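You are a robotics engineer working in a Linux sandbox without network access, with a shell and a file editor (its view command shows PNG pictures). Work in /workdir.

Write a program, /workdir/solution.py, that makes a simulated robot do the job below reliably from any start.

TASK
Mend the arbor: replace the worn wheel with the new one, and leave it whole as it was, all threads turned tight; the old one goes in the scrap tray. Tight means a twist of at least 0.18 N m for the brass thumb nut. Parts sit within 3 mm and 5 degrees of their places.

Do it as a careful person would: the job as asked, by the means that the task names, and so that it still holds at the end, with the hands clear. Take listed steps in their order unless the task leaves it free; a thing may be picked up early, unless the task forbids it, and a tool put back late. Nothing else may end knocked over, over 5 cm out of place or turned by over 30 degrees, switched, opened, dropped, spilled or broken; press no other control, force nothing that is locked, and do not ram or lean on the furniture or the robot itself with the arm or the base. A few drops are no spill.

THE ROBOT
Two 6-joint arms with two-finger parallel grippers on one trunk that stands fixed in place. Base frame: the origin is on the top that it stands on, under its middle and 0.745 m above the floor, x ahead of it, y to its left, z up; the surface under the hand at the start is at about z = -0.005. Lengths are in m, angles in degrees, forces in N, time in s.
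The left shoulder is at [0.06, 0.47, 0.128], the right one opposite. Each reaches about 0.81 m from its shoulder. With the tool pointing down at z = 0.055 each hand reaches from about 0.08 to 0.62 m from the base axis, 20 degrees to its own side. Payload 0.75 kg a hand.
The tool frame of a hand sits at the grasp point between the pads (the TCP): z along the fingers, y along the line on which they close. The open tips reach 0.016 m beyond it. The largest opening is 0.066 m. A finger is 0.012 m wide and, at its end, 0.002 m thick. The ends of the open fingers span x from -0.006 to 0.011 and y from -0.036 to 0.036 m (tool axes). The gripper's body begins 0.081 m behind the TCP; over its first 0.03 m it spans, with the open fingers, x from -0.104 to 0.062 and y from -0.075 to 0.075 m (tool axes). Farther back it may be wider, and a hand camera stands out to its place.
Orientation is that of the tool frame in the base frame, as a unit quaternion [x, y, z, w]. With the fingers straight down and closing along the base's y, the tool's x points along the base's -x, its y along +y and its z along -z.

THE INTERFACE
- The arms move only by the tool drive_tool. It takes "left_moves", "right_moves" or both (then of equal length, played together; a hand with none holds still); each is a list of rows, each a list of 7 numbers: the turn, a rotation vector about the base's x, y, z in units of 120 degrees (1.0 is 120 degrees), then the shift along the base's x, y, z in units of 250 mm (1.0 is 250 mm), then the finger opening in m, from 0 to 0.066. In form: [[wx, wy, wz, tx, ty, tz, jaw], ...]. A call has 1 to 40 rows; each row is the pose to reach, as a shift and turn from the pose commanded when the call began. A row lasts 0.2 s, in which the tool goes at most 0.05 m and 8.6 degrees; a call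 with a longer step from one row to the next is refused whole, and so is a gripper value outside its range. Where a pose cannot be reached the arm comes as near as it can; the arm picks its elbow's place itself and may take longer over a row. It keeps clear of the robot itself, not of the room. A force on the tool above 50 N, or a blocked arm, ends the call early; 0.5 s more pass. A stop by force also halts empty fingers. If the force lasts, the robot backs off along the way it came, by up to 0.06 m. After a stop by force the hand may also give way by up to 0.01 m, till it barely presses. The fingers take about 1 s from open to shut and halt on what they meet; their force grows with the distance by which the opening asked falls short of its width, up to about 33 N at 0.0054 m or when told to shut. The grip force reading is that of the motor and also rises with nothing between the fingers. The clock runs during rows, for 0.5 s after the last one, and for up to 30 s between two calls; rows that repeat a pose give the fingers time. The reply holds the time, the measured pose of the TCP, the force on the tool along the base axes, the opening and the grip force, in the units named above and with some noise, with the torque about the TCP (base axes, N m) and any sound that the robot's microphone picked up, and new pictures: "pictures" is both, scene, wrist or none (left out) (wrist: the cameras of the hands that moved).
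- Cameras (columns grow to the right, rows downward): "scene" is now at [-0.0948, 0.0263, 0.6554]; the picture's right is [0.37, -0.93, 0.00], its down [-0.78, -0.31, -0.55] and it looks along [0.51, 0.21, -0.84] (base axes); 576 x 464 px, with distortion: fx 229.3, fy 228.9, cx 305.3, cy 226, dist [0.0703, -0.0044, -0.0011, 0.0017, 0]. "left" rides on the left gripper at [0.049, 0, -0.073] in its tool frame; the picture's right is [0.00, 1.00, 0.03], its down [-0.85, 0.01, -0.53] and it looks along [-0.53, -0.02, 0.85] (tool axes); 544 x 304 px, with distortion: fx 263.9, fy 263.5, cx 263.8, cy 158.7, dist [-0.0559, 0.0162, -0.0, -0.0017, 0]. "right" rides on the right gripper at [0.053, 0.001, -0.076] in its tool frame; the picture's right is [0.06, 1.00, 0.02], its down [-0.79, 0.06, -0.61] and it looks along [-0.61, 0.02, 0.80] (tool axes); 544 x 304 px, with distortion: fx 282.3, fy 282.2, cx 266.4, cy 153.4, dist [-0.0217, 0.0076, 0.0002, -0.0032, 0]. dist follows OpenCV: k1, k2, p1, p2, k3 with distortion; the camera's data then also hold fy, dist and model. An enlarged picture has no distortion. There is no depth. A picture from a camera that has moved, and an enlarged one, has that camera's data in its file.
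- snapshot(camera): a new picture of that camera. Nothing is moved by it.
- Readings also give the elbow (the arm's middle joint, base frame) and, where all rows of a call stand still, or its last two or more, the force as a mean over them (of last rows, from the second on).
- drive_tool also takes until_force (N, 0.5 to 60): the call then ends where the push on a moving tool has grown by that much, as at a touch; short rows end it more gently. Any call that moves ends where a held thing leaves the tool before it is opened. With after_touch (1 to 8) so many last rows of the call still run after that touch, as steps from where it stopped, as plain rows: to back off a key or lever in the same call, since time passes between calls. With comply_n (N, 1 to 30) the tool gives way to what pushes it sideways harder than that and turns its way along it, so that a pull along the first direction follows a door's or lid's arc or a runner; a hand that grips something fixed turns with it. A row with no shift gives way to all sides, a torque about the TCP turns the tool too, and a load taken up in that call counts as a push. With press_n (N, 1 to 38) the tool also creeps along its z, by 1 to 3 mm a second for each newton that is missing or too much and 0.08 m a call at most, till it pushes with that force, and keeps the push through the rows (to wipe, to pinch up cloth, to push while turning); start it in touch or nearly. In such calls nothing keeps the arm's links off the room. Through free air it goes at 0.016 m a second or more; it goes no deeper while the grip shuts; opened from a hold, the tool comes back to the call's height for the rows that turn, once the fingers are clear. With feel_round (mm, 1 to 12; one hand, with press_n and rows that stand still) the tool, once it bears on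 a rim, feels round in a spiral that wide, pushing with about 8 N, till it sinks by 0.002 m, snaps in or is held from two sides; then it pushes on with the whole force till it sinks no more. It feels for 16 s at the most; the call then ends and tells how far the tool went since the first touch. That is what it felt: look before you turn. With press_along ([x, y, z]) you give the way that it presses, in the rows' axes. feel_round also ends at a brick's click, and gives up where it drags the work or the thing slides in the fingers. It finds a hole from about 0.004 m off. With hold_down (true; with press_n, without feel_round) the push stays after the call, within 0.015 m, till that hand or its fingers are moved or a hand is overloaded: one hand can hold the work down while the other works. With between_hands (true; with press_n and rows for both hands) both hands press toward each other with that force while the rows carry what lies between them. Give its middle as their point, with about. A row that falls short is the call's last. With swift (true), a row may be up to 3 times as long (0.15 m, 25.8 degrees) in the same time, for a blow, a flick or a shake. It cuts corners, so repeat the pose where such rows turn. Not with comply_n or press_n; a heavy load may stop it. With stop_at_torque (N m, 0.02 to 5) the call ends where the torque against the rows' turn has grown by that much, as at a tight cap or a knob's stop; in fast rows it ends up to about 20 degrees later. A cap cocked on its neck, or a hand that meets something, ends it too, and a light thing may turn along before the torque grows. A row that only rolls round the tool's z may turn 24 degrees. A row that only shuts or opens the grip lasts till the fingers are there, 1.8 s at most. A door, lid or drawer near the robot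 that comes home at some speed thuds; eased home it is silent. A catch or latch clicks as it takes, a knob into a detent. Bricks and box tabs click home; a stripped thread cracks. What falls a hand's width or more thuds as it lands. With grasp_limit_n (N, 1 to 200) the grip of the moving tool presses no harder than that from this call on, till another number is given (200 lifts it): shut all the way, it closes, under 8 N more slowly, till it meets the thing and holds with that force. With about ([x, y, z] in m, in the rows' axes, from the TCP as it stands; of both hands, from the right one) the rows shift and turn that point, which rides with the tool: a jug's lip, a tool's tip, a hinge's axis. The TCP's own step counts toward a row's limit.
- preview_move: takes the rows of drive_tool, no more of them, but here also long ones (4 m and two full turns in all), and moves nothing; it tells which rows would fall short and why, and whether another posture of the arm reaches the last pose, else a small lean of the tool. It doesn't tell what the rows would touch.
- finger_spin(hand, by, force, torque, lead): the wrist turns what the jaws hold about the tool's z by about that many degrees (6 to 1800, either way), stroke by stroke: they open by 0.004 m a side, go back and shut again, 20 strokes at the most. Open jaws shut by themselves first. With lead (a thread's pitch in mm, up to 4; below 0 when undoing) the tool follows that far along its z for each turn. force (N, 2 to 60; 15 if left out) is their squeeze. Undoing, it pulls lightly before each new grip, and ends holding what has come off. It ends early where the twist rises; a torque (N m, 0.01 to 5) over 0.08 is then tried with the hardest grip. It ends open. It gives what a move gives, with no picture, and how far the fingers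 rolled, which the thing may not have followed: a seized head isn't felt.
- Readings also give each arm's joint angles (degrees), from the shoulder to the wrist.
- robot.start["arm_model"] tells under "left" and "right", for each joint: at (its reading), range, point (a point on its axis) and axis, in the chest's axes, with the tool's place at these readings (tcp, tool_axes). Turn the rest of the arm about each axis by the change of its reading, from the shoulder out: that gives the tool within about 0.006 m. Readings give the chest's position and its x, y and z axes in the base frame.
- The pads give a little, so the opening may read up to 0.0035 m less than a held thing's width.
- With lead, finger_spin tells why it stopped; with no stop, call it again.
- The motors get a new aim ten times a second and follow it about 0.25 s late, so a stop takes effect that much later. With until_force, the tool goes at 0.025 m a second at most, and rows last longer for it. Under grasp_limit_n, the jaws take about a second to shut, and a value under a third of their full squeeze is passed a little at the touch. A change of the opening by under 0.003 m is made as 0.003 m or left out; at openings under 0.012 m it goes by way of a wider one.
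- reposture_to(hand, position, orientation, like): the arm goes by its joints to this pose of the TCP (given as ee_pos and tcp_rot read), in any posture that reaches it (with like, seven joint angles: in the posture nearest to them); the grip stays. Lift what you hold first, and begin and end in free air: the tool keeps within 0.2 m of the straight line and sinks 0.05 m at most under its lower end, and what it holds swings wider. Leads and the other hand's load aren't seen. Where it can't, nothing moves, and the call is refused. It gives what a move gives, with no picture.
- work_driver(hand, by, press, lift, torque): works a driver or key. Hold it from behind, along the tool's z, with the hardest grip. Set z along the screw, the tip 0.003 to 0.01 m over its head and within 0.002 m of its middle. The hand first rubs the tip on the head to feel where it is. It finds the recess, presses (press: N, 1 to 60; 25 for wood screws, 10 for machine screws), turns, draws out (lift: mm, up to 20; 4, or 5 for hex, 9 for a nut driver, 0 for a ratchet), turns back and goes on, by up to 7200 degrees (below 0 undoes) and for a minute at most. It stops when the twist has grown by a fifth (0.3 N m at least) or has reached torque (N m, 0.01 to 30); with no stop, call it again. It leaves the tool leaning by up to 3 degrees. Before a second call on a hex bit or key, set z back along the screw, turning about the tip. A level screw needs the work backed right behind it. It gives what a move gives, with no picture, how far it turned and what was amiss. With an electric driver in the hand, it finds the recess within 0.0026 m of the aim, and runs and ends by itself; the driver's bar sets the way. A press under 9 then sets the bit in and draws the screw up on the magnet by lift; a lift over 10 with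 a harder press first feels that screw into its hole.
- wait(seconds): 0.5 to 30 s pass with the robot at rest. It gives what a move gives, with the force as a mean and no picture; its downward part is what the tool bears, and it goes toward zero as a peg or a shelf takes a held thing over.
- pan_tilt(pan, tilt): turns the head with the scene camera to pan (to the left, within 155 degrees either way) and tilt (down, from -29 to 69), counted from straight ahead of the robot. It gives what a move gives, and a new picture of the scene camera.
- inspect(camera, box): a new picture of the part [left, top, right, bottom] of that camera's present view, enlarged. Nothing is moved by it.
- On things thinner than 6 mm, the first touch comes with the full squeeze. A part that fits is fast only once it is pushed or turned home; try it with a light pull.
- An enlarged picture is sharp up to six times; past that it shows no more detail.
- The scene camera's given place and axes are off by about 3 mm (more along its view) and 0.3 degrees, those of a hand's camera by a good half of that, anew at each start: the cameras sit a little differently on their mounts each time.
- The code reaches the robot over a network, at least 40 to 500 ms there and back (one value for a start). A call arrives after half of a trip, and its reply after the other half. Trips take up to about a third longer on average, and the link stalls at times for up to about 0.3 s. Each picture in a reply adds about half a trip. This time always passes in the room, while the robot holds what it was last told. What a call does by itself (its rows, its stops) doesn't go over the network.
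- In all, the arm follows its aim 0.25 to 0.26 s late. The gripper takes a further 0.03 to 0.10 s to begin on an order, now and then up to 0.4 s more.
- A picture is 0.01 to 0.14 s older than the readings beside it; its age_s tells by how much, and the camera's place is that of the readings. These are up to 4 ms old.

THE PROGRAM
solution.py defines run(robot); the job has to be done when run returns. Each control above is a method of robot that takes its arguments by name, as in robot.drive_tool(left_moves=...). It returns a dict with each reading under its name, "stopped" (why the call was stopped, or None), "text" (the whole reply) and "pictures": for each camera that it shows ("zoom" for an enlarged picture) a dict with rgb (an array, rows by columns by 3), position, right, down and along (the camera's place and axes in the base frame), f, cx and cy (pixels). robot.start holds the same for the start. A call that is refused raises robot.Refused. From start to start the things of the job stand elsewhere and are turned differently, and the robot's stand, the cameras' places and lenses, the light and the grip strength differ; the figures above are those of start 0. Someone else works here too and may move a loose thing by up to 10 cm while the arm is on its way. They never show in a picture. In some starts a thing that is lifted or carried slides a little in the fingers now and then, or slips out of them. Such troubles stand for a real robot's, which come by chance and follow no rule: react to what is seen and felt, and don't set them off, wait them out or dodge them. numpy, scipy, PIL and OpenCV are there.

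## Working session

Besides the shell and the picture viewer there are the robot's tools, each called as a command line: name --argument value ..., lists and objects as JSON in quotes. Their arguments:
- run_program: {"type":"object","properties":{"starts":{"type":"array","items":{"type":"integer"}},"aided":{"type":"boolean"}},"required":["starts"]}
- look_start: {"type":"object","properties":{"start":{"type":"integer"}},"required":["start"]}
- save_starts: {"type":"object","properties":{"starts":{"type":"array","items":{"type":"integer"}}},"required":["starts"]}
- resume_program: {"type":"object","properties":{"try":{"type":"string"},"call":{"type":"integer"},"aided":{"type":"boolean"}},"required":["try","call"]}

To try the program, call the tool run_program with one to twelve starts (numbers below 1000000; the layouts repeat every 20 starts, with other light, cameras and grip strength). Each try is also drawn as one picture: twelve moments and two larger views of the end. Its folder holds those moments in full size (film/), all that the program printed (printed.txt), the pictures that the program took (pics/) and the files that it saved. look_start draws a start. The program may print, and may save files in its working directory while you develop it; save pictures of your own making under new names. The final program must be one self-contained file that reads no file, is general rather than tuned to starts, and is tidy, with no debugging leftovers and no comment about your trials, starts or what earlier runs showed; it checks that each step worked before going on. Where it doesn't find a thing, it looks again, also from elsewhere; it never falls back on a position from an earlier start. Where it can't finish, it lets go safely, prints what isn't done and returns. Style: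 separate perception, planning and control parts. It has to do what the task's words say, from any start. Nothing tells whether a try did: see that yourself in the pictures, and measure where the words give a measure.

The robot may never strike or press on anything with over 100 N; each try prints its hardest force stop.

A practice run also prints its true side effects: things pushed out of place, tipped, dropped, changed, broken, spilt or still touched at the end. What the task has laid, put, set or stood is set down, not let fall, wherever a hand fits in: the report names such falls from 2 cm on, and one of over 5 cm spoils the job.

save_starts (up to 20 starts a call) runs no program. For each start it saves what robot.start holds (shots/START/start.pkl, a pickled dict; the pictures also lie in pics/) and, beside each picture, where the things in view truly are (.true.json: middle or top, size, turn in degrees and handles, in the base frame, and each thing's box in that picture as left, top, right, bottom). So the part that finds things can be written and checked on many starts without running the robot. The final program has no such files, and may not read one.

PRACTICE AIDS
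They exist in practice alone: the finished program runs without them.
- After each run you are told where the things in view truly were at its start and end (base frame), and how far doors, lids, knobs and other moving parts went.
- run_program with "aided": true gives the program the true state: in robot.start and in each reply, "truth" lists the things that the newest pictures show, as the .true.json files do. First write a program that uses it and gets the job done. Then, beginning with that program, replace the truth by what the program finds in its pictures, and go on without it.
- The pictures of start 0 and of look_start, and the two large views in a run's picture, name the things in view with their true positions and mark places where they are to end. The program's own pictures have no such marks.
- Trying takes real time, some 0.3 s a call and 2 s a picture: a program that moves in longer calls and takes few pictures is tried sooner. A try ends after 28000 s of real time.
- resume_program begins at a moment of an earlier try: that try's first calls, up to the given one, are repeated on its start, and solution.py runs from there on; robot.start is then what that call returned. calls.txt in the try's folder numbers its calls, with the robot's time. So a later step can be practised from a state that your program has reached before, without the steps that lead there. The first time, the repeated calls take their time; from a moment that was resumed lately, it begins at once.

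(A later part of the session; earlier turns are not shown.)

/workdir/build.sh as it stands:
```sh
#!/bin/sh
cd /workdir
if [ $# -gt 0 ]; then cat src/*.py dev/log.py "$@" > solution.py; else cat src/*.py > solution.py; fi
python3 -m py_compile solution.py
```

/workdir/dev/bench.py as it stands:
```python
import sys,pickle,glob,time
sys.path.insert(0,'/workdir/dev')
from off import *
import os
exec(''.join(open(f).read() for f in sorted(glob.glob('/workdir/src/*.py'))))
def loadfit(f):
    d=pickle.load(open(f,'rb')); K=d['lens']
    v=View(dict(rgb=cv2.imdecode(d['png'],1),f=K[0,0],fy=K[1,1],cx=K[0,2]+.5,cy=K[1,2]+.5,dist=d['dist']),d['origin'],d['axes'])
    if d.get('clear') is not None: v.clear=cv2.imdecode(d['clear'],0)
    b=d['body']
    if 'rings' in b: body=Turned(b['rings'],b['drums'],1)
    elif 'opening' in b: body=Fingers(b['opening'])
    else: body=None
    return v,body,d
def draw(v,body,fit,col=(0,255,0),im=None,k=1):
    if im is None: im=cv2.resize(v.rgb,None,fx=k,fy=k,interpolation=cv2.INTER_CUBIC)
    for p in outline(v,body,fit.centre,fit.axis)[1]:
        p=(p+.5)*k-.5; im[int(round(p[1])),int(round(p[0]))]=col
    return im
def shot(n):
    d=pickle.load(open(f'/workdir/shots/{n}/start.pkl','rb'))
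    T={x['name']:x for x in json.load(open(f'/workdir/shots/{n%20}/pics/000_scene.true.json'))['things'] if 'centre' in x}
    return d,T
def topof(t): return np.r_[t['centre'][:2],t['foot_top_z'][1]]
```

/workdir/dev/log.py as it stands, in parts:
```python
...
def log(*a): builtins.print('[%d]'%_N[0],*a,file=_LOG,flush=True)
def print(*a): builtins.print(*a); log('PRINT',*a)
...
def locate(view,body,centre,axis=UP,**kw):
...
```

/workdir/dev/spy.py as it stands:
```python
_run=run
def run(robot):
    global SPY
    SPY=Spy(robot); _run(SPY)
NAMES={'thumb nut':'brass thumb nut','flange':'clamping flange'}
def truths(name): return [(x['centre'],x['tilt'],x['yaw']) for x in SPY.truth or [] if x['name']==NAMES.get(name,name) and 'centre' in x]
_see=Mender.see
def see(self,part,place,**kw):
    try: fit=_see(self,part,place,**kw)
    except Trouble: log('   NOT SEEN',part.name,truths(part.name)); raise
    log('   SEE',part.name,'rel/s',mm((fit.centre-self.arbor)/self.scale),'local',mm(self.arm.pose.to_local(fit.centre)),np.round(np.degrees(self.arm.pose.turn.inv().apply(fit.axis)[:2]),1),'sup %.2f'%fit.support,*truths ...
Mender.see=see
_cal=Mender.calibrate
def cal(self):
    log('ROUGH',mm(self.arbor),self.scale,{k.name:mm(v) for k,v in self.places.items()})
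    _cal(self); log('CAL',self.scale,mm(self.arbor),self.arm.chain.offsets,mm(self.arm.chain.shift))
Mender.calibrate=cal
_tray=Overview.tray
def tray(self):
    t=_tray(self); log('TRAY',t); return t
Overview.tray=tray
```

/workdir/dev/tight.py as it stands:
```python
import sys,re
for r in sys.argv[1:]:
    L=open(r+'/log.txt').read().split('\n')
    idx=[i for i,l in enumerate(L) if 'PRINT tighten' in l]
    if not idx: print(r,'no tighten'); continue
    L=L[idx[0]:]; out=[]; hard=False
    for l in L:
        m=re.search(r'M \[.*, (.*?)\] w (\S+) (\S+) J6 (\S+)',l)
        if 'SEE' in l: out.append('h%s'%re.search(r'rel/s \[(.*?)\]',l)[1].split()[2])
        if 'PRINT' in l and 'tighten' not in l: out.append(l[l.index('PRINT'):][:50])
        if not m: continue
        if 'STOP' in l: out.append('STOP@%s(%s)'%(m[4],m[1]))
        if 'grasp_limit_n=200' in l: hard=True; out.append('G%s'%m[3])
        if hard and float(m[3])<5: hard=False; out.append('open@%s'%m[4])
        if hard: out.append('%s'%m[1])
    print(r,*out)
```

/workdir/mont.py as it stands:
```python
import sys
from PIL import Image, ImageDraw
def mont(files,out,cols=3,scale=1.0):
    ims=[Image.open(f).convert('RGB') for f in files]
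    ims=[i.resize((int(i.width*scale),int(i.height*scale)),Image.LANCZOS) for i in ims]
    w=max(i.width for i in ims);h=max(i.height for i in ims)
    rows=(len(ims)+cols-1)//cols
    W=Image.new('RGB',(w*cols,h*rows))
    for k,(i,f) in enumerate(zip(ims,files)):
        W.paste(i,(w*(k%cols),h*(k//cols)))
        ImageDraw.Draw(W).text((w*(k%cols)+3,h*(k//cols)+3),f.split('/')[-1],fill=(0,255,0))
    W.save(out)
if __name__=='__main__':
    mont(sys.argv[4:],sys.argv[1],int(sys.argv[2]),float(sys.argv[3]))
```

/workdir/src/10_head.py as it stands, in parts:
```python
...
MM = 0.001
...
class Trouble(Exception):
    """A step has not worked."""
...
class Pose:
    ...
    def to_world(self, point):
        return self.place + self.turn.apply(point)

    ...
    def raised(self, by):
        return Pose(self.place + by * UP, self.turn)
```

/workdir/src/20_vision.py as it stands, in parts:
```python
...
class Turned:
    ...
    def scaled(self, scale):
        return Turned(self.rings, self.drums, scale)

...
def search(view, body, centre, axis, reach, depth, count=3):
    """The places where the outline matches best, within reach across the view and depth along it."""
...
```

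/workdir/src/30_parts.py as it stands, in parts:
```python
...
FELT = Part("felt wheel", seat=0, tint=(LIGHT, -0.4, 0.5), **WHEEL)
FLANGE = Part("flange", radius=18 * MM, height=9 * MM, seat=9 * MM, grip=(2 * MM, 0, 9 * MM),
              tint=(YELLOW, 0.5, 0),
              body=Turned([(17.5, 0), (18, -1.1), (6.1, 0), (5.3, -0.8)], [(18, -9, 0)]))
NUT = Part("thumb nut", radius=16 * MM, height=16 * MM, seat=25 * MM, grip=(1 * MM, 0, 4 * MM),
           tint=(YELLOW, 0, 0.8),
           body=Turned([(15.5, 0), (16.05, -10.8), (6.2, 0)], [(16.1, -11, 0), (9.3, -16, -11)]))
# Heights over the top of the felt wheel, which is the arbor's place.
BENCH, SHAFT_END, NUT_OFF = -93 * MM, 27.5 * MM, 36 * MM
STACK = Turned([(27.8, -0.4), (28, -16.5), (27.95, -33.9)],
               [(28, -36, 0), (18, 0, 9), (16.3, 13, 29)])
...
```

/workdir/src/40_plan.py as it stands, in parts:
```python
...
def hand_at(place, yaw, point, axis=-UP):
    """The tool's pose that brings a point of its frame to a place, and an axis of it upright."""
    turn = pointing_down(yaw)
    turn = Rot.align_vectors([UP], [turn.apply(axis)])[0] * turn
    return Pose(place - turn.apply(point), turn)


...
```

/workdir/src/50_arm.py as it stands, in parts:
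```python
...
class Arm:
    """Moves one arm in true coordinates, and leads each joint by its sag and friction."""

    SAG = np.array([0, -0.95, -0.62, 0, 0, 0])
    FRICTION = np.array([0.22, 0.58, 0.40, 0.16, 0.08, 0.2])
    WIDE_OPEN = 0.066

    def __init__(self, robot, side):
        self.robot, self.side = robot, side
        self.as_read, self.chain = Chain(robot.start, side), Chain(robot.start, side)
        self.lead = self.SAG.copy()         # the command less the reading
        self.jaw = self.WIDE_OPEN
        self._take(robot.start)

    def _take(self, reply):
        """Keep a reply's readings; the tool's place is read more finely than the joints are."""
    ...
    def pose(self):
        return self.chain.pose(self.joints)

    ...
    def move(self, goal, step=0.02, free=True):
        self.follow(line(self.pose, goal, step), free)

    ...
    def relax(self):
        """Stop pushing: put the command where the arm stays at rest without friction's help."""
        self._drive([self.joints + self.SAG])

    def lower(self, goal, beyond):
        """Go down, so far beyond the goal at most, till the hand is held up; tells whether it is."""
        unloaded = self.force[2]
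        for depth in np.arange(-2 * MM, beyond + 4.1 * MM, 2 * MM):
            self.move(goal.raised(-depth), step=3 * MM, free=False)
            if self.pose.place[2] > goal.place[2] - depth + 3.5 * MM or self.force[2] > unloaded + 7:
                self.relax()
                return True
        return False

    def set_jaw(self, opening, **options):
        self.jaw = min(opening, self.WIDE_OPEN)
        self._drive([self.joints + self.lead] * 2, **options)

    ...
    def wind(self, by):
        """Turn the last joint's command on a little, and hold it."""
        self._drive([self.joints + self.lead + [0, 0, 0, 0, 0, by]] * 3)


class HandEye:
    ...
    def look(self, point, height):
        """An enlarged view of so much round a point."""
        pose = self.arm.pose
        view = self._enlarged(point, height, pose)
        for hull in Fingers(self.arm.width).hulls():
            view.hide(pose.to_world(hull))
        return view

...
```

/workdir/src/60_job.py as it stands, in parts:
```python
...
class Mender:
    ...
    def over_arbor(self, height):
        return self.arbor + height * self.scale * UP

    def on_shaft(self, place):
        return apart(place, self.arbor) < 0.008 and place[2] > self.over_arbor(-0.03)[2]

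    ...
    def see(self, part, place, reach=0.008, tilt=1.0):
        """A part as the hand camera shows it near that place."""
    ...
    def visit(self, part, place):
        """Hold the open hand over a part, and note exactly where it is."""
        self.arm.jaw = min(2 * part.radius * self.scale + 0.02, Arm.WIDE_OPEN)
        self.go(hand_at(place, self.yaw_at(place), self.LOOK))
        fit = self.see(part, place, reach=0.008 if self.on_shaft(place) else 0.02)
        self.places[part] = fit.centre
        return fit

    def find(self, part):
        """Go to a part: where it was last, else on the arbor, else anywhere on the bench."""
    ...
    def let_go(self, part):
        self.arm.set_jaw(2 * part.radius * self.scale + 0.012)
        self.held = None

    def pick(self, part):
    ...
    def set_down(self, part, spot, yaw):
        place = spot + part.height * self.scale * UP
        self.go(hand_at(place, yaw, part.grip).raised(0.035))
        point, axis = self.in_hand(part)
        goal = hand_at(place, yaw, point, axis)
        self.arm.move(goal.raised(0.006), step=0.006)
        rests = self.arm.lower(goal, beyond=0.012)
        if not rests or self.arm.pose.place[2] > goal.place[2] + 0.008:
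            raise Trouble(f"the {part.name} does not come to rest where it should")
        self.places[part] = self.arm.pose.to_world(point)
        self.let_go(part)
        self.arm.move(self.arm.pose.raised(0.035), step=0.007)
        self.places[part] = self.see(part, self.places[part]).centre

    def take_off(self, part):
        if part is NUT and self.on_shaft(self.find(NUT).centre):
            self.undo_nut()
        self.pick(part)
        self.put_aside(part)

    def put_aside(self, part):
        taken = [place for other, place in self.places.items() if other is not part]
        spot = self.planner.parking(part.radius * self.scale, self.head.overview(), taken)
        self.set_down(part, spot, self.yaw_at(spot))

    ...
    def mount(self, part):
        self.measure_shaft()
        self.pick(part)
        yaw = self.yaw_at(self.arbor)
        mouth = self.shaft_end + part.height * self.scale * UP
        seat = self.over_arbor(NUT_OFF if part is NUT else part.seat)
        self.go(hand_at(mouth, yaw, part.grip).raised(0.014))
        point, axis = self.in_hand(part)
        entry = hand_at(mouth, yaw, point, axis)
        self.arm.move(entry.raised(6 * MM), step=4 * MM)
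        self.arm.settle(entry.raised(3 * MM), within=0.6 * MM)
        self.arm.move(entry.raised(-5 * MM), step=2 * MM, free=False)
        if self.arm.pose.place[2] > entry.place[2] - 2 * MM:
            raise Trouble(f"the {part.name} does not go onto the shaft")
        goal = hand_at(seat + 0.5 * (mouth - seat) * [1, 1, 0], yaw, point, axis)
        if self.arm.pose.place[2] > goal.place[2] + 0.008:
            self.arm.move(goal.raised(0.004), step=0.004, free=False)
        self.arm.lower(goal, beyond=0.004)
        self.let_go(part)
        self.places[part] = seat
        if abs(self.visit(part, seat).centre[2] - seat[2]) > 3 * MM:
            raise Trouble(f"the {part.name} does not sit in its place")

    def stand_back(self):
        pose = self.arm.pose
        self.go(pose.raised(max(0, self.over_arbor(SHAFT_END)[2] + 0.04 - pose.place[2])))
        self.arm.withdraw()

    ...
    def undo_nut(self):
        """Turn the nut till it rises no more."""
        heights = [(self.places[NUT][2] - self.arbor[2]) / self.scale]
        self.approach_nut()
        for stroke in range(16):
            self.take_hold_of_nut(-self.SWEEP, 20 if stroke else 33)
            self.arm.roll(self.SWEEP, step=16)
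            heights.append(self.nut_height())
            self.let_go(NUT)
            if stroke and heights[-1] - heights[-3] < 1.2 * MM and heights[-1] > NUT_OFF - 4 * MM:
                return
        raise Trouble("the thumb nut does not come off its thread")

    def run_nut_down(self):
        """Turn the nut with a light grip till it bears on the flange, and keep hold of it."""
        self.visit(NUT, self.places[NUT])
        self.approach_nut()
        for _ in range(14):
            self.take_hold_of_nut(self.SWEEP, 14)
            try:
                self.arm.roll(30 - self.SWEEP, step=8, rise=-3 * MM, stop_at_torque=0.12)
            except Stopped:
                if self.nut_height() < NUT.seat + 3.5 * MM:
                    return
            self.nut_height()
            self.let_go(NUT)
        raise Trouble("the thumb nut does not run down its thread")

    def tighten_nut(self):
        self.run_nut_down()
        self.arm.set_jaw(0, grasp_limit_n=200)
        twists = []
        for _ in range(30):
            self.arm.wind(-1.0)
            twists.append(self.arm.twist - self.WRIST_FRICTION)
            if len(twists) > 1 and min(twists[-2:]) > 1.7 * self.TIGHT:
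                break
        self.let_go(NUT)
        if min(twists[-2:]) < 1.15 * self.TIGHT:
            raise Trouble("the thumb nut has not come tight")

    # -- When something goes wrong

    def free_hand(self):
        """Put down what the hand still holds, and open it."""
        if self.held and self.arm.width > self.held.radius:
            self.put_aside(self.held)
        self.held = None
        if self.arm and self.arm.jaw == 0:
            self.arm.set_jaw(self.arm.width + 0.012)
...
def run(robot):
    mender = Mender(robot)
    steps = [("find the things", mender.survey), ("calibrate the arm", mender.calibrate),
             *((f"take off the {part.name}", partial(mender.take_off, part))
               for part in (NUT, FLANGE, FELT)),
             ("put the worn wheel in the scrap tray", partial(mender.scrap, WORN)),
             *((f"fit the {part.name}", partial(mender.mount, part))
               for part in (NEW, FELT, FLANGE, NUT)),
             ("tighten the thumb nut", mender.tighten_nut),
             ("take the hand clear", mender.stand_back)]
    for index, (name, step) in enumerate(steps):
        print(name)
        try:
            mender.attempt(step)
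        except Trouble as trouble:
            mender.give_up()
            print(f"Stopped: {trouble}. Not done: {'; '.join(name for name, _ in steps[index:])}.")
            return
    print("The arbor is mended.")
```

```bash
cd /workdir && cat > /tmp/a.py <<'E'
import re,glob,numpy as np
for r in sorted(glob.glob('runs/020_*')+glob.glob('runs/018_*')):
    prev=None; rows=[]
    for l in open(r+'/log.txt'):
        m=re.search(r' d \d+ .*?t \S+ \[(.*?)\] F \[(.*?)\] M',l)
        if not m: continue
        p=np.array(m[1].split(),float); F=np.array(m[2].split(','),float)
        if prev is not None and abs(p[2]-prev[2])>7 and np.hypot(*(p-prev)[:2])<15: rows.append((np.hypot(p[0]-60,p[1]-470),np.sign(p[2]-prev[2]),F[2],p[2]))
        prev=p
    rows=np.array(rows); print(r)
    for sg in (-1,1):
        R=rows[rows[:,1]==sg]; R=R[np.argsort(R[:,0])]
        print('  ','down' if sg<0 else 'up  ',' '.join('%d:%.1f'%(a/10,c) for a,_,c,z in R))
E
python3 /tmp/a.py; grep -n "put the worn" -A62 runs/020_start63/log.txt | tail -36 | cut -c1-200
```

```text
runs/018_start1
   down 18:1.9 20:1.3 29:1.8 30:1.1 30:0.6 30:1.0 30:3.2 30:0.8 30:1.3 30:1.7 31:1.0 32:2.1 32:0.9 32:2.1 35:-0.8 35:2.2 35:1.2 35:3.0 36:1.7 36:-2.0 36:0.7 36:-1.4 36:0.2 36:2.4 36:-1.6 36:2.2 36:-1.9 36:2.0 36:1.9 36:-0.3 36:2.1 36:2.4 36:1.1 36:2.2 36:1.6 36:2.4 36:1.5 36:2.8 36:1.5 36:2.4 36:1.9 36:2.5 37:2.0 40:2.6 41:1.0 42:-0.6 42:2.0 42:1.0
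   up   19:-2.8 19:-3.8 29:-3.3 30:-4.0 30:-3.4 30:-3.6 30:-3.1 30:-3.3 30:-2.6 30:-3.5 32:-3.3 32:-3.5 35:-3.0 35:-2.6 35:-3.2 35:-3.4 36:-2.9 36:-3.5 36:-4.6 36:-4.3 36:-2.3 36:-2.6 36:-3.1 36:-3.6 36:-3.1 36:-3.1 36:-2.8 36:-2.3 36:-3.9 36:-2.7 36:-3.5 41:-3.2 41:-3.9 41:-2.9 41:-2.5
runs/018_start6
   down 22:2.5 22:1.3 22:2.1 22:2.3 22:2.0 29:1.9 29:1.2 31:1.3 32:-0.3 32:1.8 35:1.8 35:1.0 36:2.5 36:2.3 36:-0.7 36:-1.2 36:0.9 37:2.0 37:3.0 37:-1.8 37:1.0 37:-1.3 37:1.8 37:-1.0 37:2.0 37:-1.3 37:1.6 37:1.4 37:1.6 37:1.5 37:1.8 37:1.4 37:2.8 37:2.7 37:2.2 37:1.1 37:1.4 37:1.8 37:1.9 42:1.5 42:1.4 42:-0.2 43:1.6 43:1.9 47:0.6 47:1.9 47:-1.1 48:1.5 48:1.7
   up   22:-4.1 22:-3.4 22:-3.3 22:-3.7 22:-3.4 29:-2.9 29:-2.7 32:-3.4 32:-2.3 35:-3.8 35:-3.5 36:-2.5 36:-2.2 36:-2.4 36:-2.6 36:-2.9 36:-4.3 36:-3.2 36:-2.3 36:-2.7 37:-3.0 37:-3.1 37:-3.3 37:-2.6 37:-3.8 37:-2.7 37:-3.1 37:-2.6 37:-2.0 42:-1.8 42:-2.8 43:-3.8 43:-3.4 47:-4.4 47:-3.0 47:-4.1 47:-3.0
runs/020_start60
   down 14:2.1 15:-0.3 15:2.6 21:2.5 23:0.0 23:1.6 23:2.0 23:1.2 27:1.5 27:1.4 27:1.5 28:0.7 28:1.1 28:1.3 28:1.8 28:1.4 30:2.4 31:2.0 31:1.2 31:2.6 31:0.9 36:1.4 36:1.2 37:1.4 37:1.6 38:-0.5 38:-1.8 38:-0.7 38:2.3 38:0.2 38:-1.1 38:1.7 38:1.5 38:2.2 38:1.3 38:1.1 38:2.2 38:1.5 38:1.1 38:1.6 38:2.6 38:1.5 38:2.0 38:1.1 38:2.3 38:2.1
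   up   15:-3.9 15:-2.8 22:-2.9 23:-3.4 23:-3.1 23:-2.1 23:-2.7 27:-3.3 27:-2.6 27:-2.7 28:-2.0 28:-2.3 28:-4.4 31:-3.8 31:-2.9 31:-3.6 31:-2.8 36:-2.8 36:-2.4 37:-2.6 37:-2.2 37:-2.5 37:-2.1 37:-2.7 37:-2.9 37:-2.5 38:-2.8 38:-3.7 38:-3.5 38:-4.3 38:-2.7 38:-2.7 38:-3.1 38:-2.9 38:-2.9 38:-3.4 38:-3.0
runs/020_start62
   down 26:1.9 27:0.0 28:2.1 37:2.1 37:2.3 37:1.8 38:2.9 38:-2.0 38:0.3 38:2.2 38:2.3 38:1.4 38:1.6 39:1.6 39:2.2 46:2.4 46:1.6 46:0.4 46:2.5 46:1.8 47:2.3 47:2.7 47:1.6 48:-0.9 48:-1.9 48:-0.5 48:1.4 48:0.5 48:-1.2 48:1.5 48:-0.8 48:1.3 48:-1.8 48:1.0 48:2.1 48:2.9 48:1.9 48:0.0 48:0.9 48:2.4 48:1.1 48:3.0 48:1.2 48:1.7 48:2.2 48:3.0
   up   27:-4.1 27:-4.1 37:-2.3 37:-2.7 37:-3.0 37:-3.0 38:-2.8 38:-3.7 38:-4.1 38:-3.8 38:-2.9 38:-4.0 46:-3.6 46:-2.8 46:-4.9 46:-3.4 47:-3.3 47:-2.6 47:0.8 47:-3.2 47:-2.7 47:-1.9 47:-2.3 48:-2.7 48:-2.6 48:-2.5 48:-2.1 48:-2.1 48:-2.8 48:-2.9 48:-3.5 48:-4.0 48:-3.7 48:-3.8 48:-3.1 48:-4.3 48:-2.5
runs/020_start63
   down 24:2.2 24:2.6 36:2.2 37:0.8 38:0.6 38:1.4 38:1.8 41:3.0 41:2.6 42:1.6 42:1.3 42:0.1 42:1.7 42:1.4 42:2.2 42:2.2 42:2.0 44:2.2 44:1.9 44:1.7 44:1.8 44:1.0 44:-1.7 45:1.2 45:2.2 45:-0.9 45:-1.7 45:2.8 45:-1.4 45:1.7 45:1.8 45:1.5 45:0.9 45:1.0 45:1.1 45:2.2 45:-1.6 45:0.7 45:1.8 45:1.2 45:1.4 45:1.0 45:2.1 45:2.6 45:-1.5 45:2.0 45:2.8 45:2.1 50:2.0 51:0.4 51:1.9 51:2.4 51:1.9 52:1.5 53:-0.1 54:1.3
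   up   22:-3.1 23:-2.5 24:-3.0 37:-3.0 37:-3.6 38:-4.0 38:-2.9 42:-2.6 42:-2.7 42:-3.7 42:-3.1 42:-3.5 42:-3.9 42:-2.9 42:-3.9 43:-2.3 43:-2.6 44:1.0 44:-2.7 44:-3.5 44:-2.2 44:-3.7 44:-3.5 45:-2.8 45:-2.3 45:-3.4 45:-3.1 45:-3.0 45:-2.8 45:-3.5 45:-3.2 45:-3.6 45:-3.2 45:-3.5 45:-2.6 45:-2.2 45:-2.1 51:-3.6 51:-2.7 51:-3.3 51:-2.7 54:-3.0 54:-2.6
runs/020_start68
   down 17:2.5 18:2.6 18:2.5 26:1.9 26:2.0 26:1.8 28:1.9 28:1.4 28:1.9 33:1.8 33:2.3 33:1.2 33:1.7 33:2.6 36:2.0 37:2.6 37:2.4 38:1.0 38:0.0 38:-1.2 38:1.8 38:-1.7 38:1.5 38:1.1 38:-1.2 38:1.0 38:-1.3 38:1.7 38:2.1 38:1.8 38:1.6 38:2.7 38:0.1 38:1.7 38:1.4 38:2.4 38:2.1 48:1.9 49:1.3 49:1.9 49:1.1 49:0.0
   up   18:-2.4 18:-4.0 26:-3.5 26:-2.0 28:-1.9 28:-2.0 28:-3.4 28:-2.4 32:-3.6 32:-4.5 33:-1.9 33:-3.0 36:-2.9 37:-2.6 37:-2.9 37:-1.8 37:-2.8 37:-2.8 38:-2.5 38:-2.5 38:-3.2 38:-3.5 38:-4.1 38:-3.2 38:-3.2 38:-3.3 38:-3.9 38:-3.3 38:-2.3 38:-3.0 38:-3.1 38:-3.4 49:-2.5 49:-1.3 49:-3.1 49:-3.2
307-[192]      goal [295.1  83.5  87.4] err [-0.2  0.1  1.2] [-0.  -0.1 -0.3]
308-[193]   d 7 t 256.8 [306.8  88.4  67.6] F [0.0, -1.4, 2.6] M [0.06, 0.0, -0.01] w 0.0659 0.0 J6 0.5 
309-[193]      goal [295.1  83.5  63.4] err [-1.  -1.8  0.3] [ 0.   0.  -0.1]
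310-[194]   d 1 t 257.6 [307.9  90.   65.8] F [1.5, -3.3, -0.1] M [-0.05, -0.05, 0.05] w 0.0659 0.1 J6 0.0 
311-[194]      goal [295.1  83.5  63.4] err [ 0.2 -0.2 -1.4] [-0.1  0.3 -0.1]
312-[195]   d 1 t 258.6 [308.9  91.4  65.5] F [3.9, -6.0, -1.0] M [0.03, 0.02, -0.04] w 0.0659 0.0 J6 0.2 
313-[195]      goal [295.1  83.5  63.4] err [ 1.2  1.2 -1.8] [ 0.3 -0.  -0.1]
314-[196]   d 1 t 259.5 [306.7  91.9  65.7] F [2.2, -3.2, -2.4] M [-0.03, -0.04, -0.11] w 0.0659 0.1 J6 0.3 
315-[196]      goal [295.1  83.5  63.4] err [-1.   1.8 -1.6] [ 0.4  0.  -0.2]
316-[197]   d 1 t 260.5 [306.2  91.1  68.3] F [0.4, -1.9, -2.6] M [0.08, 0.0, -0.07] w 0.0659 0.1 J6 0.4 
317-[197]      goal [295.1  83.5  63.4] err [-1.5  0.9  1.1] [-0.2  0.1  0.1]
318-[198]   d 1 t 261.3 [307.5  89.2  70.3] F [-3.4, 3.8, -0.8] M [-0.01, -0.06, -0.01] w 0.0659 0.1 J6 0.4 
319-[198]      goal [295.1  83.5  63.4] err [-0.2 -1.   3.1] [-0.6 -0.1  0.1]
320-[199]   d 1 t 262.3 [308.1  89.3  68.8] F [-3.1, 3.6, 0.8] M [-0.03, 0.06, -0.06] w 0.0659 0.0 J6 0.4 
321-[199]      goal [295.1  83.5  63.4] err [ 0.4 -0.9  1.5] [-0.3 -0.2  0. ]
322-[200]   d 1 t 263.2 [308.4  89.9  67.2] F [-2.8, 3.8, 0.7] M [-0.02, 0.05, -0.03] w 0.0659 0.1 J6 0.5 
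323-[200]      goal [295.1  83.5  63.4] err [ 0.7 -0.3 -0.1] [ 0.1 -0.1  0. ]
324-[201]   d 2 grasp_limit_n=30 t 264.6 [308.   89.7  66. ] F [-1.7, 0.8, 1.5] M [0.1, 0.06, 0.05] w 0.05 32.6 J6 0.6 
325-[202]   d 15 t 268.3 [309.8  90.6 133. ] F [-0.1, 0.5, -3.5] M [-0.06, -0.03, -0.05] w 0.05 32.7 J6 0.4 
326-[202]      goal [295.4  83.  133.6] err [ 1.6 -0.1 -4.7] [0.4 0.5 0.1]
327-[203] fit 29 at [296.4  84.2 127.7] off [ 0.4 -0.4  1.2] tilt [ 0.35 -0.27] sup 0.80
328-[203]    SEE worn wheel rel/s [ 1.7 -1.1 53.4] local [1.4 0.1 1.2] [0.3 0.1] sup 0.80 ([0.302, 0.089, 0.122], 0, -91.0) ([0.301, 0.089, 0.052], 1, -88.0)
329-[204]   d 1 t 269.4 [310.3  90.5 149.4] F [0.3, -0.8, -2.6] M [-0.03, 0.03, -0.06] w 0.05 33.1 J6 0.4 
330-[204]      goal [297.   82.9 144. ] err [ 0.5 -0.3  1.4] [-0.3 -0.2  0. ]
331-[205]   d 8 t 271.7 [181.7 260.8 157.8] F [1.2, -2.6, 1.2] M [-0.04, -0.09, 0.03] w 0.05 32.6 J6 -30.7 
332-[205]      goal [164.8 253.  144. ] err [ 4.1  1.3 11.4] [-1.1 -0.5  0.3]
333-[206]   d 6 t 273.6 [172.1 257.   55.5] F [0.7, 0.3, 2.2] M [0.03, 0.07, -0.01] w 0.05 32.5 J6 -29.7 
334-[206]      goal [164.8 253.   50.9] err [-4.5 -0.2  2.4] [-0.2 -0.1 -0.6]
335-[207] fit 30 at [160.6 254.2  52.1] off [ 0.1 -0.6  1.3] tilt [-0.3   0.51] sup 0.84
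336-[207]    SEE worn wheel rel/s [-146.2  184.   -29. ] local [1.4 0.1 1.2] [ 0.2 -0.2] sup 0.84 ([0.163, 0.256, 0.044], 0, -128.0) ([0.301, 0.089, 0.052], 1, -88.0)
337-[208]   d 6 t 275.7 [174.6 256.4  19.4] F [-0.5, -1.3, 2.6] M [0.05, 0.02, 0.03] w 0.05 33.4 J6 -30.3 
338-[208]      goal [164.7 253.6  20.5] err [-0.8 -0.7 -3.2] [ 0.1  0.2 -0.1]
339-[209]   d 1 t 276.8 [175.5 258.2  17.4] F [0.9, -2.0, 1.2] M [0.07, 0.02, 0.02] w 0.05 33.2 J6 -30.0 
340-[209]      goal [164.7 253.6  16.5] err [ 0.2  1.2 -1.3] [ 0.1 -0.1 -0. ]
341-[210]   d 1 t 277.7 [175.8 256.2  16.5] F [-0.5, 4.1, 12.1] M [0.09, 0.36, -0.15] w 0.05 33.4 J6 -30.1 
342-[210]      goal [164.7 253.6  14.5] err [ 0.5 -0.8 -0.1] [0. 0. 0.]
```

```bash
cd /workdir && python3 mont.py pics/m.png 3 0.8 runs/019_start62/pics/{080,092,109,125,138,143}_zoom.png; python3 - <<'E'
def sub(f,a,b):
    s=open(f).read(); assert s.count(a)==1,(f,a,s.count(a)); open(f,'w').write(s.replace(a,b))
def between(f,a,b,new):
    s=open(f).read(); i=s.index(a); j=s.index(b,i); open(f,'w').write(s[:i]+new+s[j:])
open('/workdir/dev/ed.py','w').write('''
def sub(f,a,b):
    s=open(f).read(); assert s.count(a)==1,(f,a,s.count(a)); open(f,'w').write(s.replace(a,b))
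def between(f,a,b,new):
    s=open(f).read(); i=s.index(a); j=s.index(b,i) if b else len(s); open(f,'w').write(s[:i]+new+s[j:])
HEAD,VIS,PARTS,SURVEY,PLAN,ARM,JOB=['/workdir/src/'+n+'.py' for n in ('10_head','20_vision','30_parts','35_survey','40_plan','50_arm','60_job')]
''')
f='src/50_arm.py'
between(f,"    def lower(","    def set_jaw",'''    def lower(self, goal):
        """Go down to the goal in small steps; tells whether the hand is held up on the way."""
        step = 2.5 * MM
        for height in np.arange(self.pose.place[2] - goal.place[2] - step, -4 * step, -step):
            self.move(goal.raised(height), step=3 * MM, free=False)
            if self.force[2] > self.HELD_UP:
                self.relax()
                return True
            if self.pose.place[2] < goal.place[2]:
                break
        return False

''')
sub(f,"    WIDE_OPEN = 0.066\n","    WIDE_OPEN = 0.066\n    HELD_UP = 5.5                           # N, well over what the joints' friction reads\n")
f='src/60_job.py'
sub(f,"self.arm.lower(goal, beyond=0.012)","self.arm.lower(goal.raised(-0.012))")
sub(f,"self.arm.move(goal.raised(0.006), step=0.006)","self.arm.move(goal.raised(0.008), step=0.006)")
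between(f,"        self.arm.move(entry.raised(-5 * MM)","    def stand_back",'''        if not self.arm.lower(entry.raised(-6 * MM)):
            goal = hand_at(seat + 0.5 * (mouth - seat) * [1, 1, 0], yaw, point, axis)
            if self.arm.pose.place[2] > goal.place[2] + 0.009:
                self.arm.move(goal.raised(0.005), step=0.004, free=False)
            self.arm.lower(goal.raised(-0.005))
        if self.see(part, self.arm.pose.to_world(point)).centre[2] > seat[2] + 4 * MM:
            raise Trouble(f"the {part.name} does not go down the shaft")
        self.let_go(part)
        if abs(self.visit(part, seat).centre[2] - seat[2]) > 3 * MM:
            raise Trouble(f"the {part.name} does not sit in its place")

''')
E
grep -h "SEE" runs/020_start6{0,3}/log.txt | grep -v "local \[ *-\?[0-3]\.[0-9]* *-\?[0-3]\.[0-9]* *[0-9]\.[0-9]* *\].* sup 0.[6-9]" | cut -c1-170
```

```text
[19]    SEE thumb nut rel/s [-0.2  1.3 26.4] local [-10.    2.1  38.4] [-0. -0.] sup 0.83 ([0.136, 0.094, 0.114], 0, -77.0) ([0.136, 0.094, 0.063], 0, -77.0)
[96]    SEE thumb nut rel/s [ 0.3  0.2 34. ] local [-11.8   2.5  40.3] [-0.6 -0.2] sup 0.85 ([0.136, 0.094, 0.122], 0, -5.0) ([0.136, 0.094, 0.063], 0, -75.0)
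[122]    SEE thumb nut rel/s [-65.8  85.5 -77.8] local [ 0.1 -0.5 37.9] [0.1 0.1] sup 0.84 ([0.066, 0.186, 0.004], 0, -117.0)
[126]    SEE flange rel/s [ 0.4 -0.1 10.4] local [-12.2  -1.   38.5] [-0.1 -0.2] sup 0.77 ([0.136, 0.094, 0.1], 0, -76.0) ([0.136, 0.094, 0.063], 0, -76.0)
[135]    SEE flange rel/s [ 1.8 -0.2 46.9] local [ 1.5  0.2 10.6] [-0.5 -0.3] sup 0.84 ([0.137, 0.094, 0.14], 0, -75.0)
[140]    SEE flange rel/s [-144.3   63.7  -50.3] local [ 1.5  0.2 10.7] [-0.4 -0. ] sup 0.79 ([-0.019, 0.163, 0.036], 0, -128.0)
[148]    SEE flange rel/s [-144.6   62.1  -85.1] local [ 2.7 -0.5 44.1] [-0.2 -0. ] sup 0.84 ([-0.018, 0.161, 0.0], 0, -128.0)
[152]    SEE felt wheel rel/s [ 0.   0.2 -0.1] local [-11.   -1.2  41.7] [-0.3  0. ] sup 0.96 ([0.135, 0.094, 0.086], 0, -76.0) ([0.136, 0.094, 0.063], 0, -76.0)
[174]    SEE felt wheel rel/s [-161.4  150.1  -76.4] local [ 1.8 -0.2 38.4] [0.  0.1] sup 0.98 ([-0.036, 0.255, 0.005], 0, -117.0)
[182]    SEE worn wheel rel/s [  0.   0. -19.] local [-9.  -1.1 40.4] [-0.2  0.1] sup 0.82 ([0.135, 0.094, 0.066], 0, -76.0) ([0.136, 0.094, 0.063], 0, -76.0)
[202]    SEE worn wheel rel/s [ 50.7 123.1 -72.8] local [ 2.2 -0.1 36.4] [-0.6  0.1] sup 0.98 ([0.19, 0.225, 0.009], 0, -43.0) ([0.136, 0.094, 0.063], 0, -77.0)
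[214]    SEE new wheel rel/s [-65.4 204.9 -76.5] local [-10.4   2.   40.6] [-0.4  0.1] sup 0.97 ([0.067, 0.313, 0.005], 0, 158.0) ([0.136, 0.094, 0.063], 0, -77.0)
[248]    SEE new wheel rel/s [  0.1  -1.4 -19.1] local [-10.4   0.5  42.7] [-0.4 -0.2] sup 0.83 ([0.136, 0.093, 0.066], 0, 170.0) ([0.136, 0.094, 0.063], 0, -77.0)
[255]    SEE felt wheel rel/s [-161.   150.3  -75.8] local [-12.7   0.2  38.8] [0.1 0.2] sup 1.00 ([-0.036, 0.255, 0.005], 0, -117.0) ([0.136, 0.094, 0.063], 0, -77.0)
[284]    SEE felt wheel rel/s [-0.1 -0.8 -0.3] local [-12.2  -0.4  41.6] [-0.3  0.2] sup 0.93 ([0.135, 0.094, 0.086], 0, -85.0) ([0.136, 0.094, 0.063], 0, -77.0)
[291]    SEE flange rel/s [-144.5   62.   -84.3] local [-11.3  -0.1  43.1] [-0.4  0.2] sup 0.86 ([0.135, 0.094, 0.052], 0, -77.0) ([-0.018, 0.161, 0.0], 0, -128.0) ([0.13
[314]    SEE flange rel/s [-0.4 -0.3  9.9] local [-11.7   2.9  39.7] [-0.4 -0.1] sup 0.77 ([0.135, 0.094, 0.052], 0, -77.0) ([0.135, 0.094, 0.1], 0, -76.0) ([0.135, 0.094
[321]    SEE thumb nut rel/s [-65.7  85.7 -77.1] local [-10.2   1.6  39.7] [0.1 0.6] sup 0.92 ([0.066, 0.186, 0.004], 0, -117.0) ([0.135, 0.094, 0.063], 0, -77.0)
[348]    SEE thumb nut rel/s [ 0.1 -0.3 34.2] local [-11.3   0.6  43.7] [-0.4 -0.3] sup 0.83 ([0.136, 0.094, 0.122], 0, -3.0) ([0.136, 0.094, 0.063], 0, -77.0)
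[350]    SEE thumb nut rel/s [ 0.1  0.2 34.1] local [-12.7   0.4  39.7] [-0.1 -0.1] sup 0.88 ([0.136, 0.094, 0.122], 0, -3.0) ([0.136, 0.094, 0.063], 0, -77.0)
[19]    SEE thumb nut rel/s [-0.   0.1 29.4] local [-13.9   1.4  37.1] [ 0. -0.] sup 0.93 ([0.301, 0.089, 0.098], 0, -166.0) ([0.301, 0.089, 0.052], 0, -88.0)
[103]    SEE thumb nut rel/s [ 0.  -0.  34.9] local [-13.4   1.   42.3] [ 0.2 -0.1] sup 0.84 ([0.301, 0.089, 0.104], 0, -92.0) ([0.301, 0.089, 0.052], 0, -87.0)
[122]    SEE thumb nut rel/s [ 27.7 119.8 -77.9] local [-0.8  0.5 36.7] [ 0.2 -0.1] sup 0.82 ([0.325, 0.2, 0.001], 0, -94.0) ([0.301, 0.089, 0.052], 0, -87.0)
[126]    SEE flange rel/s [0.2 0.  9.8] local [-8.9 -0.1 41.7] [-0.6  0.1] sup 0.80 ([0.301, 0.089, 0.084], 0, -87.0) ([0.301, 0.089, 0.052], 0, -87.0)
[139]    SEE flange rel/s [-0.4 -1.2 47.2] local [ 0.5  0.1 10.1] [-0.1  0.3] sup 0.84 ([0.301, 0.089, 0.12], 0, -90.0) ([0.301, 0.089, 0.052], 0, -87.0)
[152]    SEE flange rel/s [-120.4  -22.2  -83. ] local [-0.8  1.  42.6] [-0.2  0.9] sup 0.77 ([0.192, 0.067, -0.002], 0, -162.0) ([0.301, 0.089, 0.052], 0, -87.0)
[156]    SEE felt wheel rel/s [-0.6 -0.5 -0.1] local [-10.6   0.5  44.4] [-0.2  0.1] sup 0.94 ([0.301, 0.089, 0.071], 0, -90.0) ([0.301, 0.089, 0.052], 0, -87.0)
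[178]    SEE felt wheel rel/s [ -68.3 -107.7  -75.3] local [ 1.  -0.  24.4] [0.1 0.2] sup 1.00 ([0.242, -0.01, 0.002], 0, -111.0) ([0.301, 0.089, 0.052], 0, -88.0)
[186]    SEE worn wheel rel/s [ -0.8  -0.1 -19.4] local [-10.4   2.5  40.3] [0.3 0.1] sup 0.89 ([0.301, 0.09, 0.055], 0, -90.0) ([0.301, 0.089, 0.052], 0, -88.0)
[214]    SEE worn wheel rel/s [-140.4  183.7  -71.4] local [ 0.5  1.7 33.3] [ 0.1 -0.2] sup 0.99 ([0.169, 0.255, 0.006], 0, -127.0) ([0.301, 0.089, 0.052], 1, -88.0)
[226]    SEE new wheel rel/s [ 78.  -60.  -77.6] local [-13.7  -2.4  46.2] [0.3 0. ] sup 0.98 ([0.375, 0.037, 0.002], 0, -72.0) ([0.301, 0.089, 0.052], 1, -88.0)
[258]    SEE new wheel rel/s [  0.4  -0.7 -19.5] local [-13.5   0.   43.3] [ 0.2 -0.1] sup 0.92 ([0.302, 0.089, 0.055], 0, -60.0) ([0.301, 0.089, 0.052], 0, -88.0)
[265]    SEE felt wheel rel/s [ -68.6 -107.8  -74.9] local [-10.4   2.3  44.5] [-0.5 -0.1] sup 0.98 ([0.242, -0.01, 0.002], 0, -111.0) ([0.301, 0.089, 0.052], 0, -88.0)
[304]    SEE felt wheel rel/s [-0.1 -1.  -0.7] local [-11.7   0.1  42.4] [-0.4  0.1] sup 0.93 ([0.301, 0.089, 0.071], 0, -90.0) ([0.301, 0.089, 0.052], 0, -88.0)
[311]    SEE flange rel/s [-120.6  -21.8  -82.4] local [-10.6  -1.2  43.4] [-0.4  0.6] sup 0.77 ([0.301, 0.089, 0.042], 0, -90.0) ([0.192, 0.067, -0.002], 0, -162.0) ([0.
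[341]    SEE flange rel/s [-121.1  -21.   -83. ] local [ 0.6  0.2 42.3] [ 0.4 -0.1] sup 0.78 ([0.192, 0.068, -0.002], 0, -161.0) ([0.301, 0.089, 0.052], 0, -88.0)
[349]    SEE flange rel/s [-120.8  -20.7  -82.4] local [-12.1   2.3  42.2] [-0.3  0.1] sup 0.78 ([0.192, 0.068, -0.002], 0, -161.0) ([0.301, 0.089, 0.052], 0, -88.0)
[380]    SEE flange rel/s [ 0.1 -1.   9.6] local [-8.2  0.9 46.9] [-0.8 -0.1] sup 0.81 ([0.301, 0.089, 0.084], 0, -90.0) ([0.301, 0.089, 0.052], 0, -88.0)
[386]    SEE thumb nut rel/s [ 27.4 120.1 -77.4] local [-12.   -0.7  41.9] [-0.6  0.1] sup 0.87 ([0.325, 0.2, 0.001], 0, -94.0) ([0.301, 0.089, 0.052], 0, -88.0)
[415]    SEE thumb nut rel/s [ 0.4  0.1 35.6] local [-9.5  0.6 42.9] [-0.4 -0.1] sup 0.92 ([0.301, 0.089, 0.104], 0, -93.0) ([0.301, 0.089, 0.052], 0, -88.0)
[417]    SEE thumb nut rel/s [ 0.3  0.2 35.3] local [-12.8   0.1  41.3] [-0. -0.] sup 0.90 ([0.301, 0.089, 0.104], 0, -93.0) ([0.301, 0.089, 0.052], 0, -88.0)
```

View /workdir/pics/m.png

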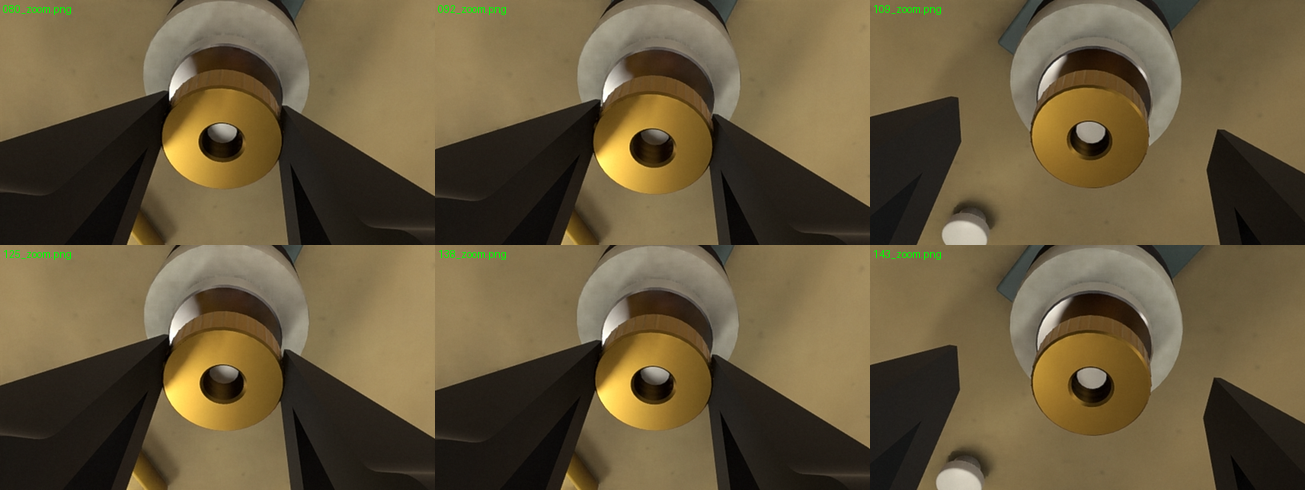

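```bash
cd /workdir && python3 - <<'E'
exec(open('/workdir/dev/ed.py').read())
sub(PARTS,"27.5 * MM, 36 * MM","27.5 * MM, 35.5 * MM")
sub(JOB,"heights[-1] > NUT_OFF - 4 * MM","heights[-1] > NUT_OFF - 4 * MM")
between(JOB,"        twists = []\n","    # -- When something",'''        twists = []
        while len(twists) < 40 and max(twists, default=0) < 2.1 * self.TIGHT:
            self.arm.wind(-0.7)
            twists.append(self.arm.twist - self.WRIST_FRICTION)
        self.let_go(NUT)
        if np.mean(twists[-2:]) < 1.3 * self.TIGHT:
            raise Trouble("the thumb nut has not come tight")
        print(f"  with a twist of {twists[-1]:.2f} N m")

''')
between(JOB,"    def take_off(","    def put_aside",'''    def take_off(self, part):
        self.pick(part)
        self.put_aside(part)

''')
sub(JOB,"    def run_nut_down",'''    def take_off_nut(self):
        if not self.on_shaft(self.find(NUT).centre):
            return self.take_off(NUT)
        self.undo_nut()
        self.pick(NUT)
        stack = locate(self.eye.look(self.arbor, 0.11), STACK.scaled(self.scale),
                       self.over_arbor(0.008), reach=0.01, depth=0.012)
        if stack.support > 0.6 and stack.centre[2] > self.over_arbor(0.008)[2]:
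            self.arm.lower(hand_at(self.places[NUT], self.arm.yaw, NUT.grip))
            self.let_go(NUT)
            raise Trouble("the stack still hangs on the thumb nut")
        return self.put_aside(NUT)

    def run_nut_down''')
sub(JOB,'''             *((f"take off the {part.name}", partial(mender.take_off, part))
               for part in (NUT, FLANGE, FELT)),''','''             ("take off the thumb nut", mender.take_off_nut),
             *((f"take off the {part.name}", partial(mender.take_off, part))
               for part in (FLANGE, FELT)),''')
E
./build.sh dev/spy.py
```

```text
(no output)
```

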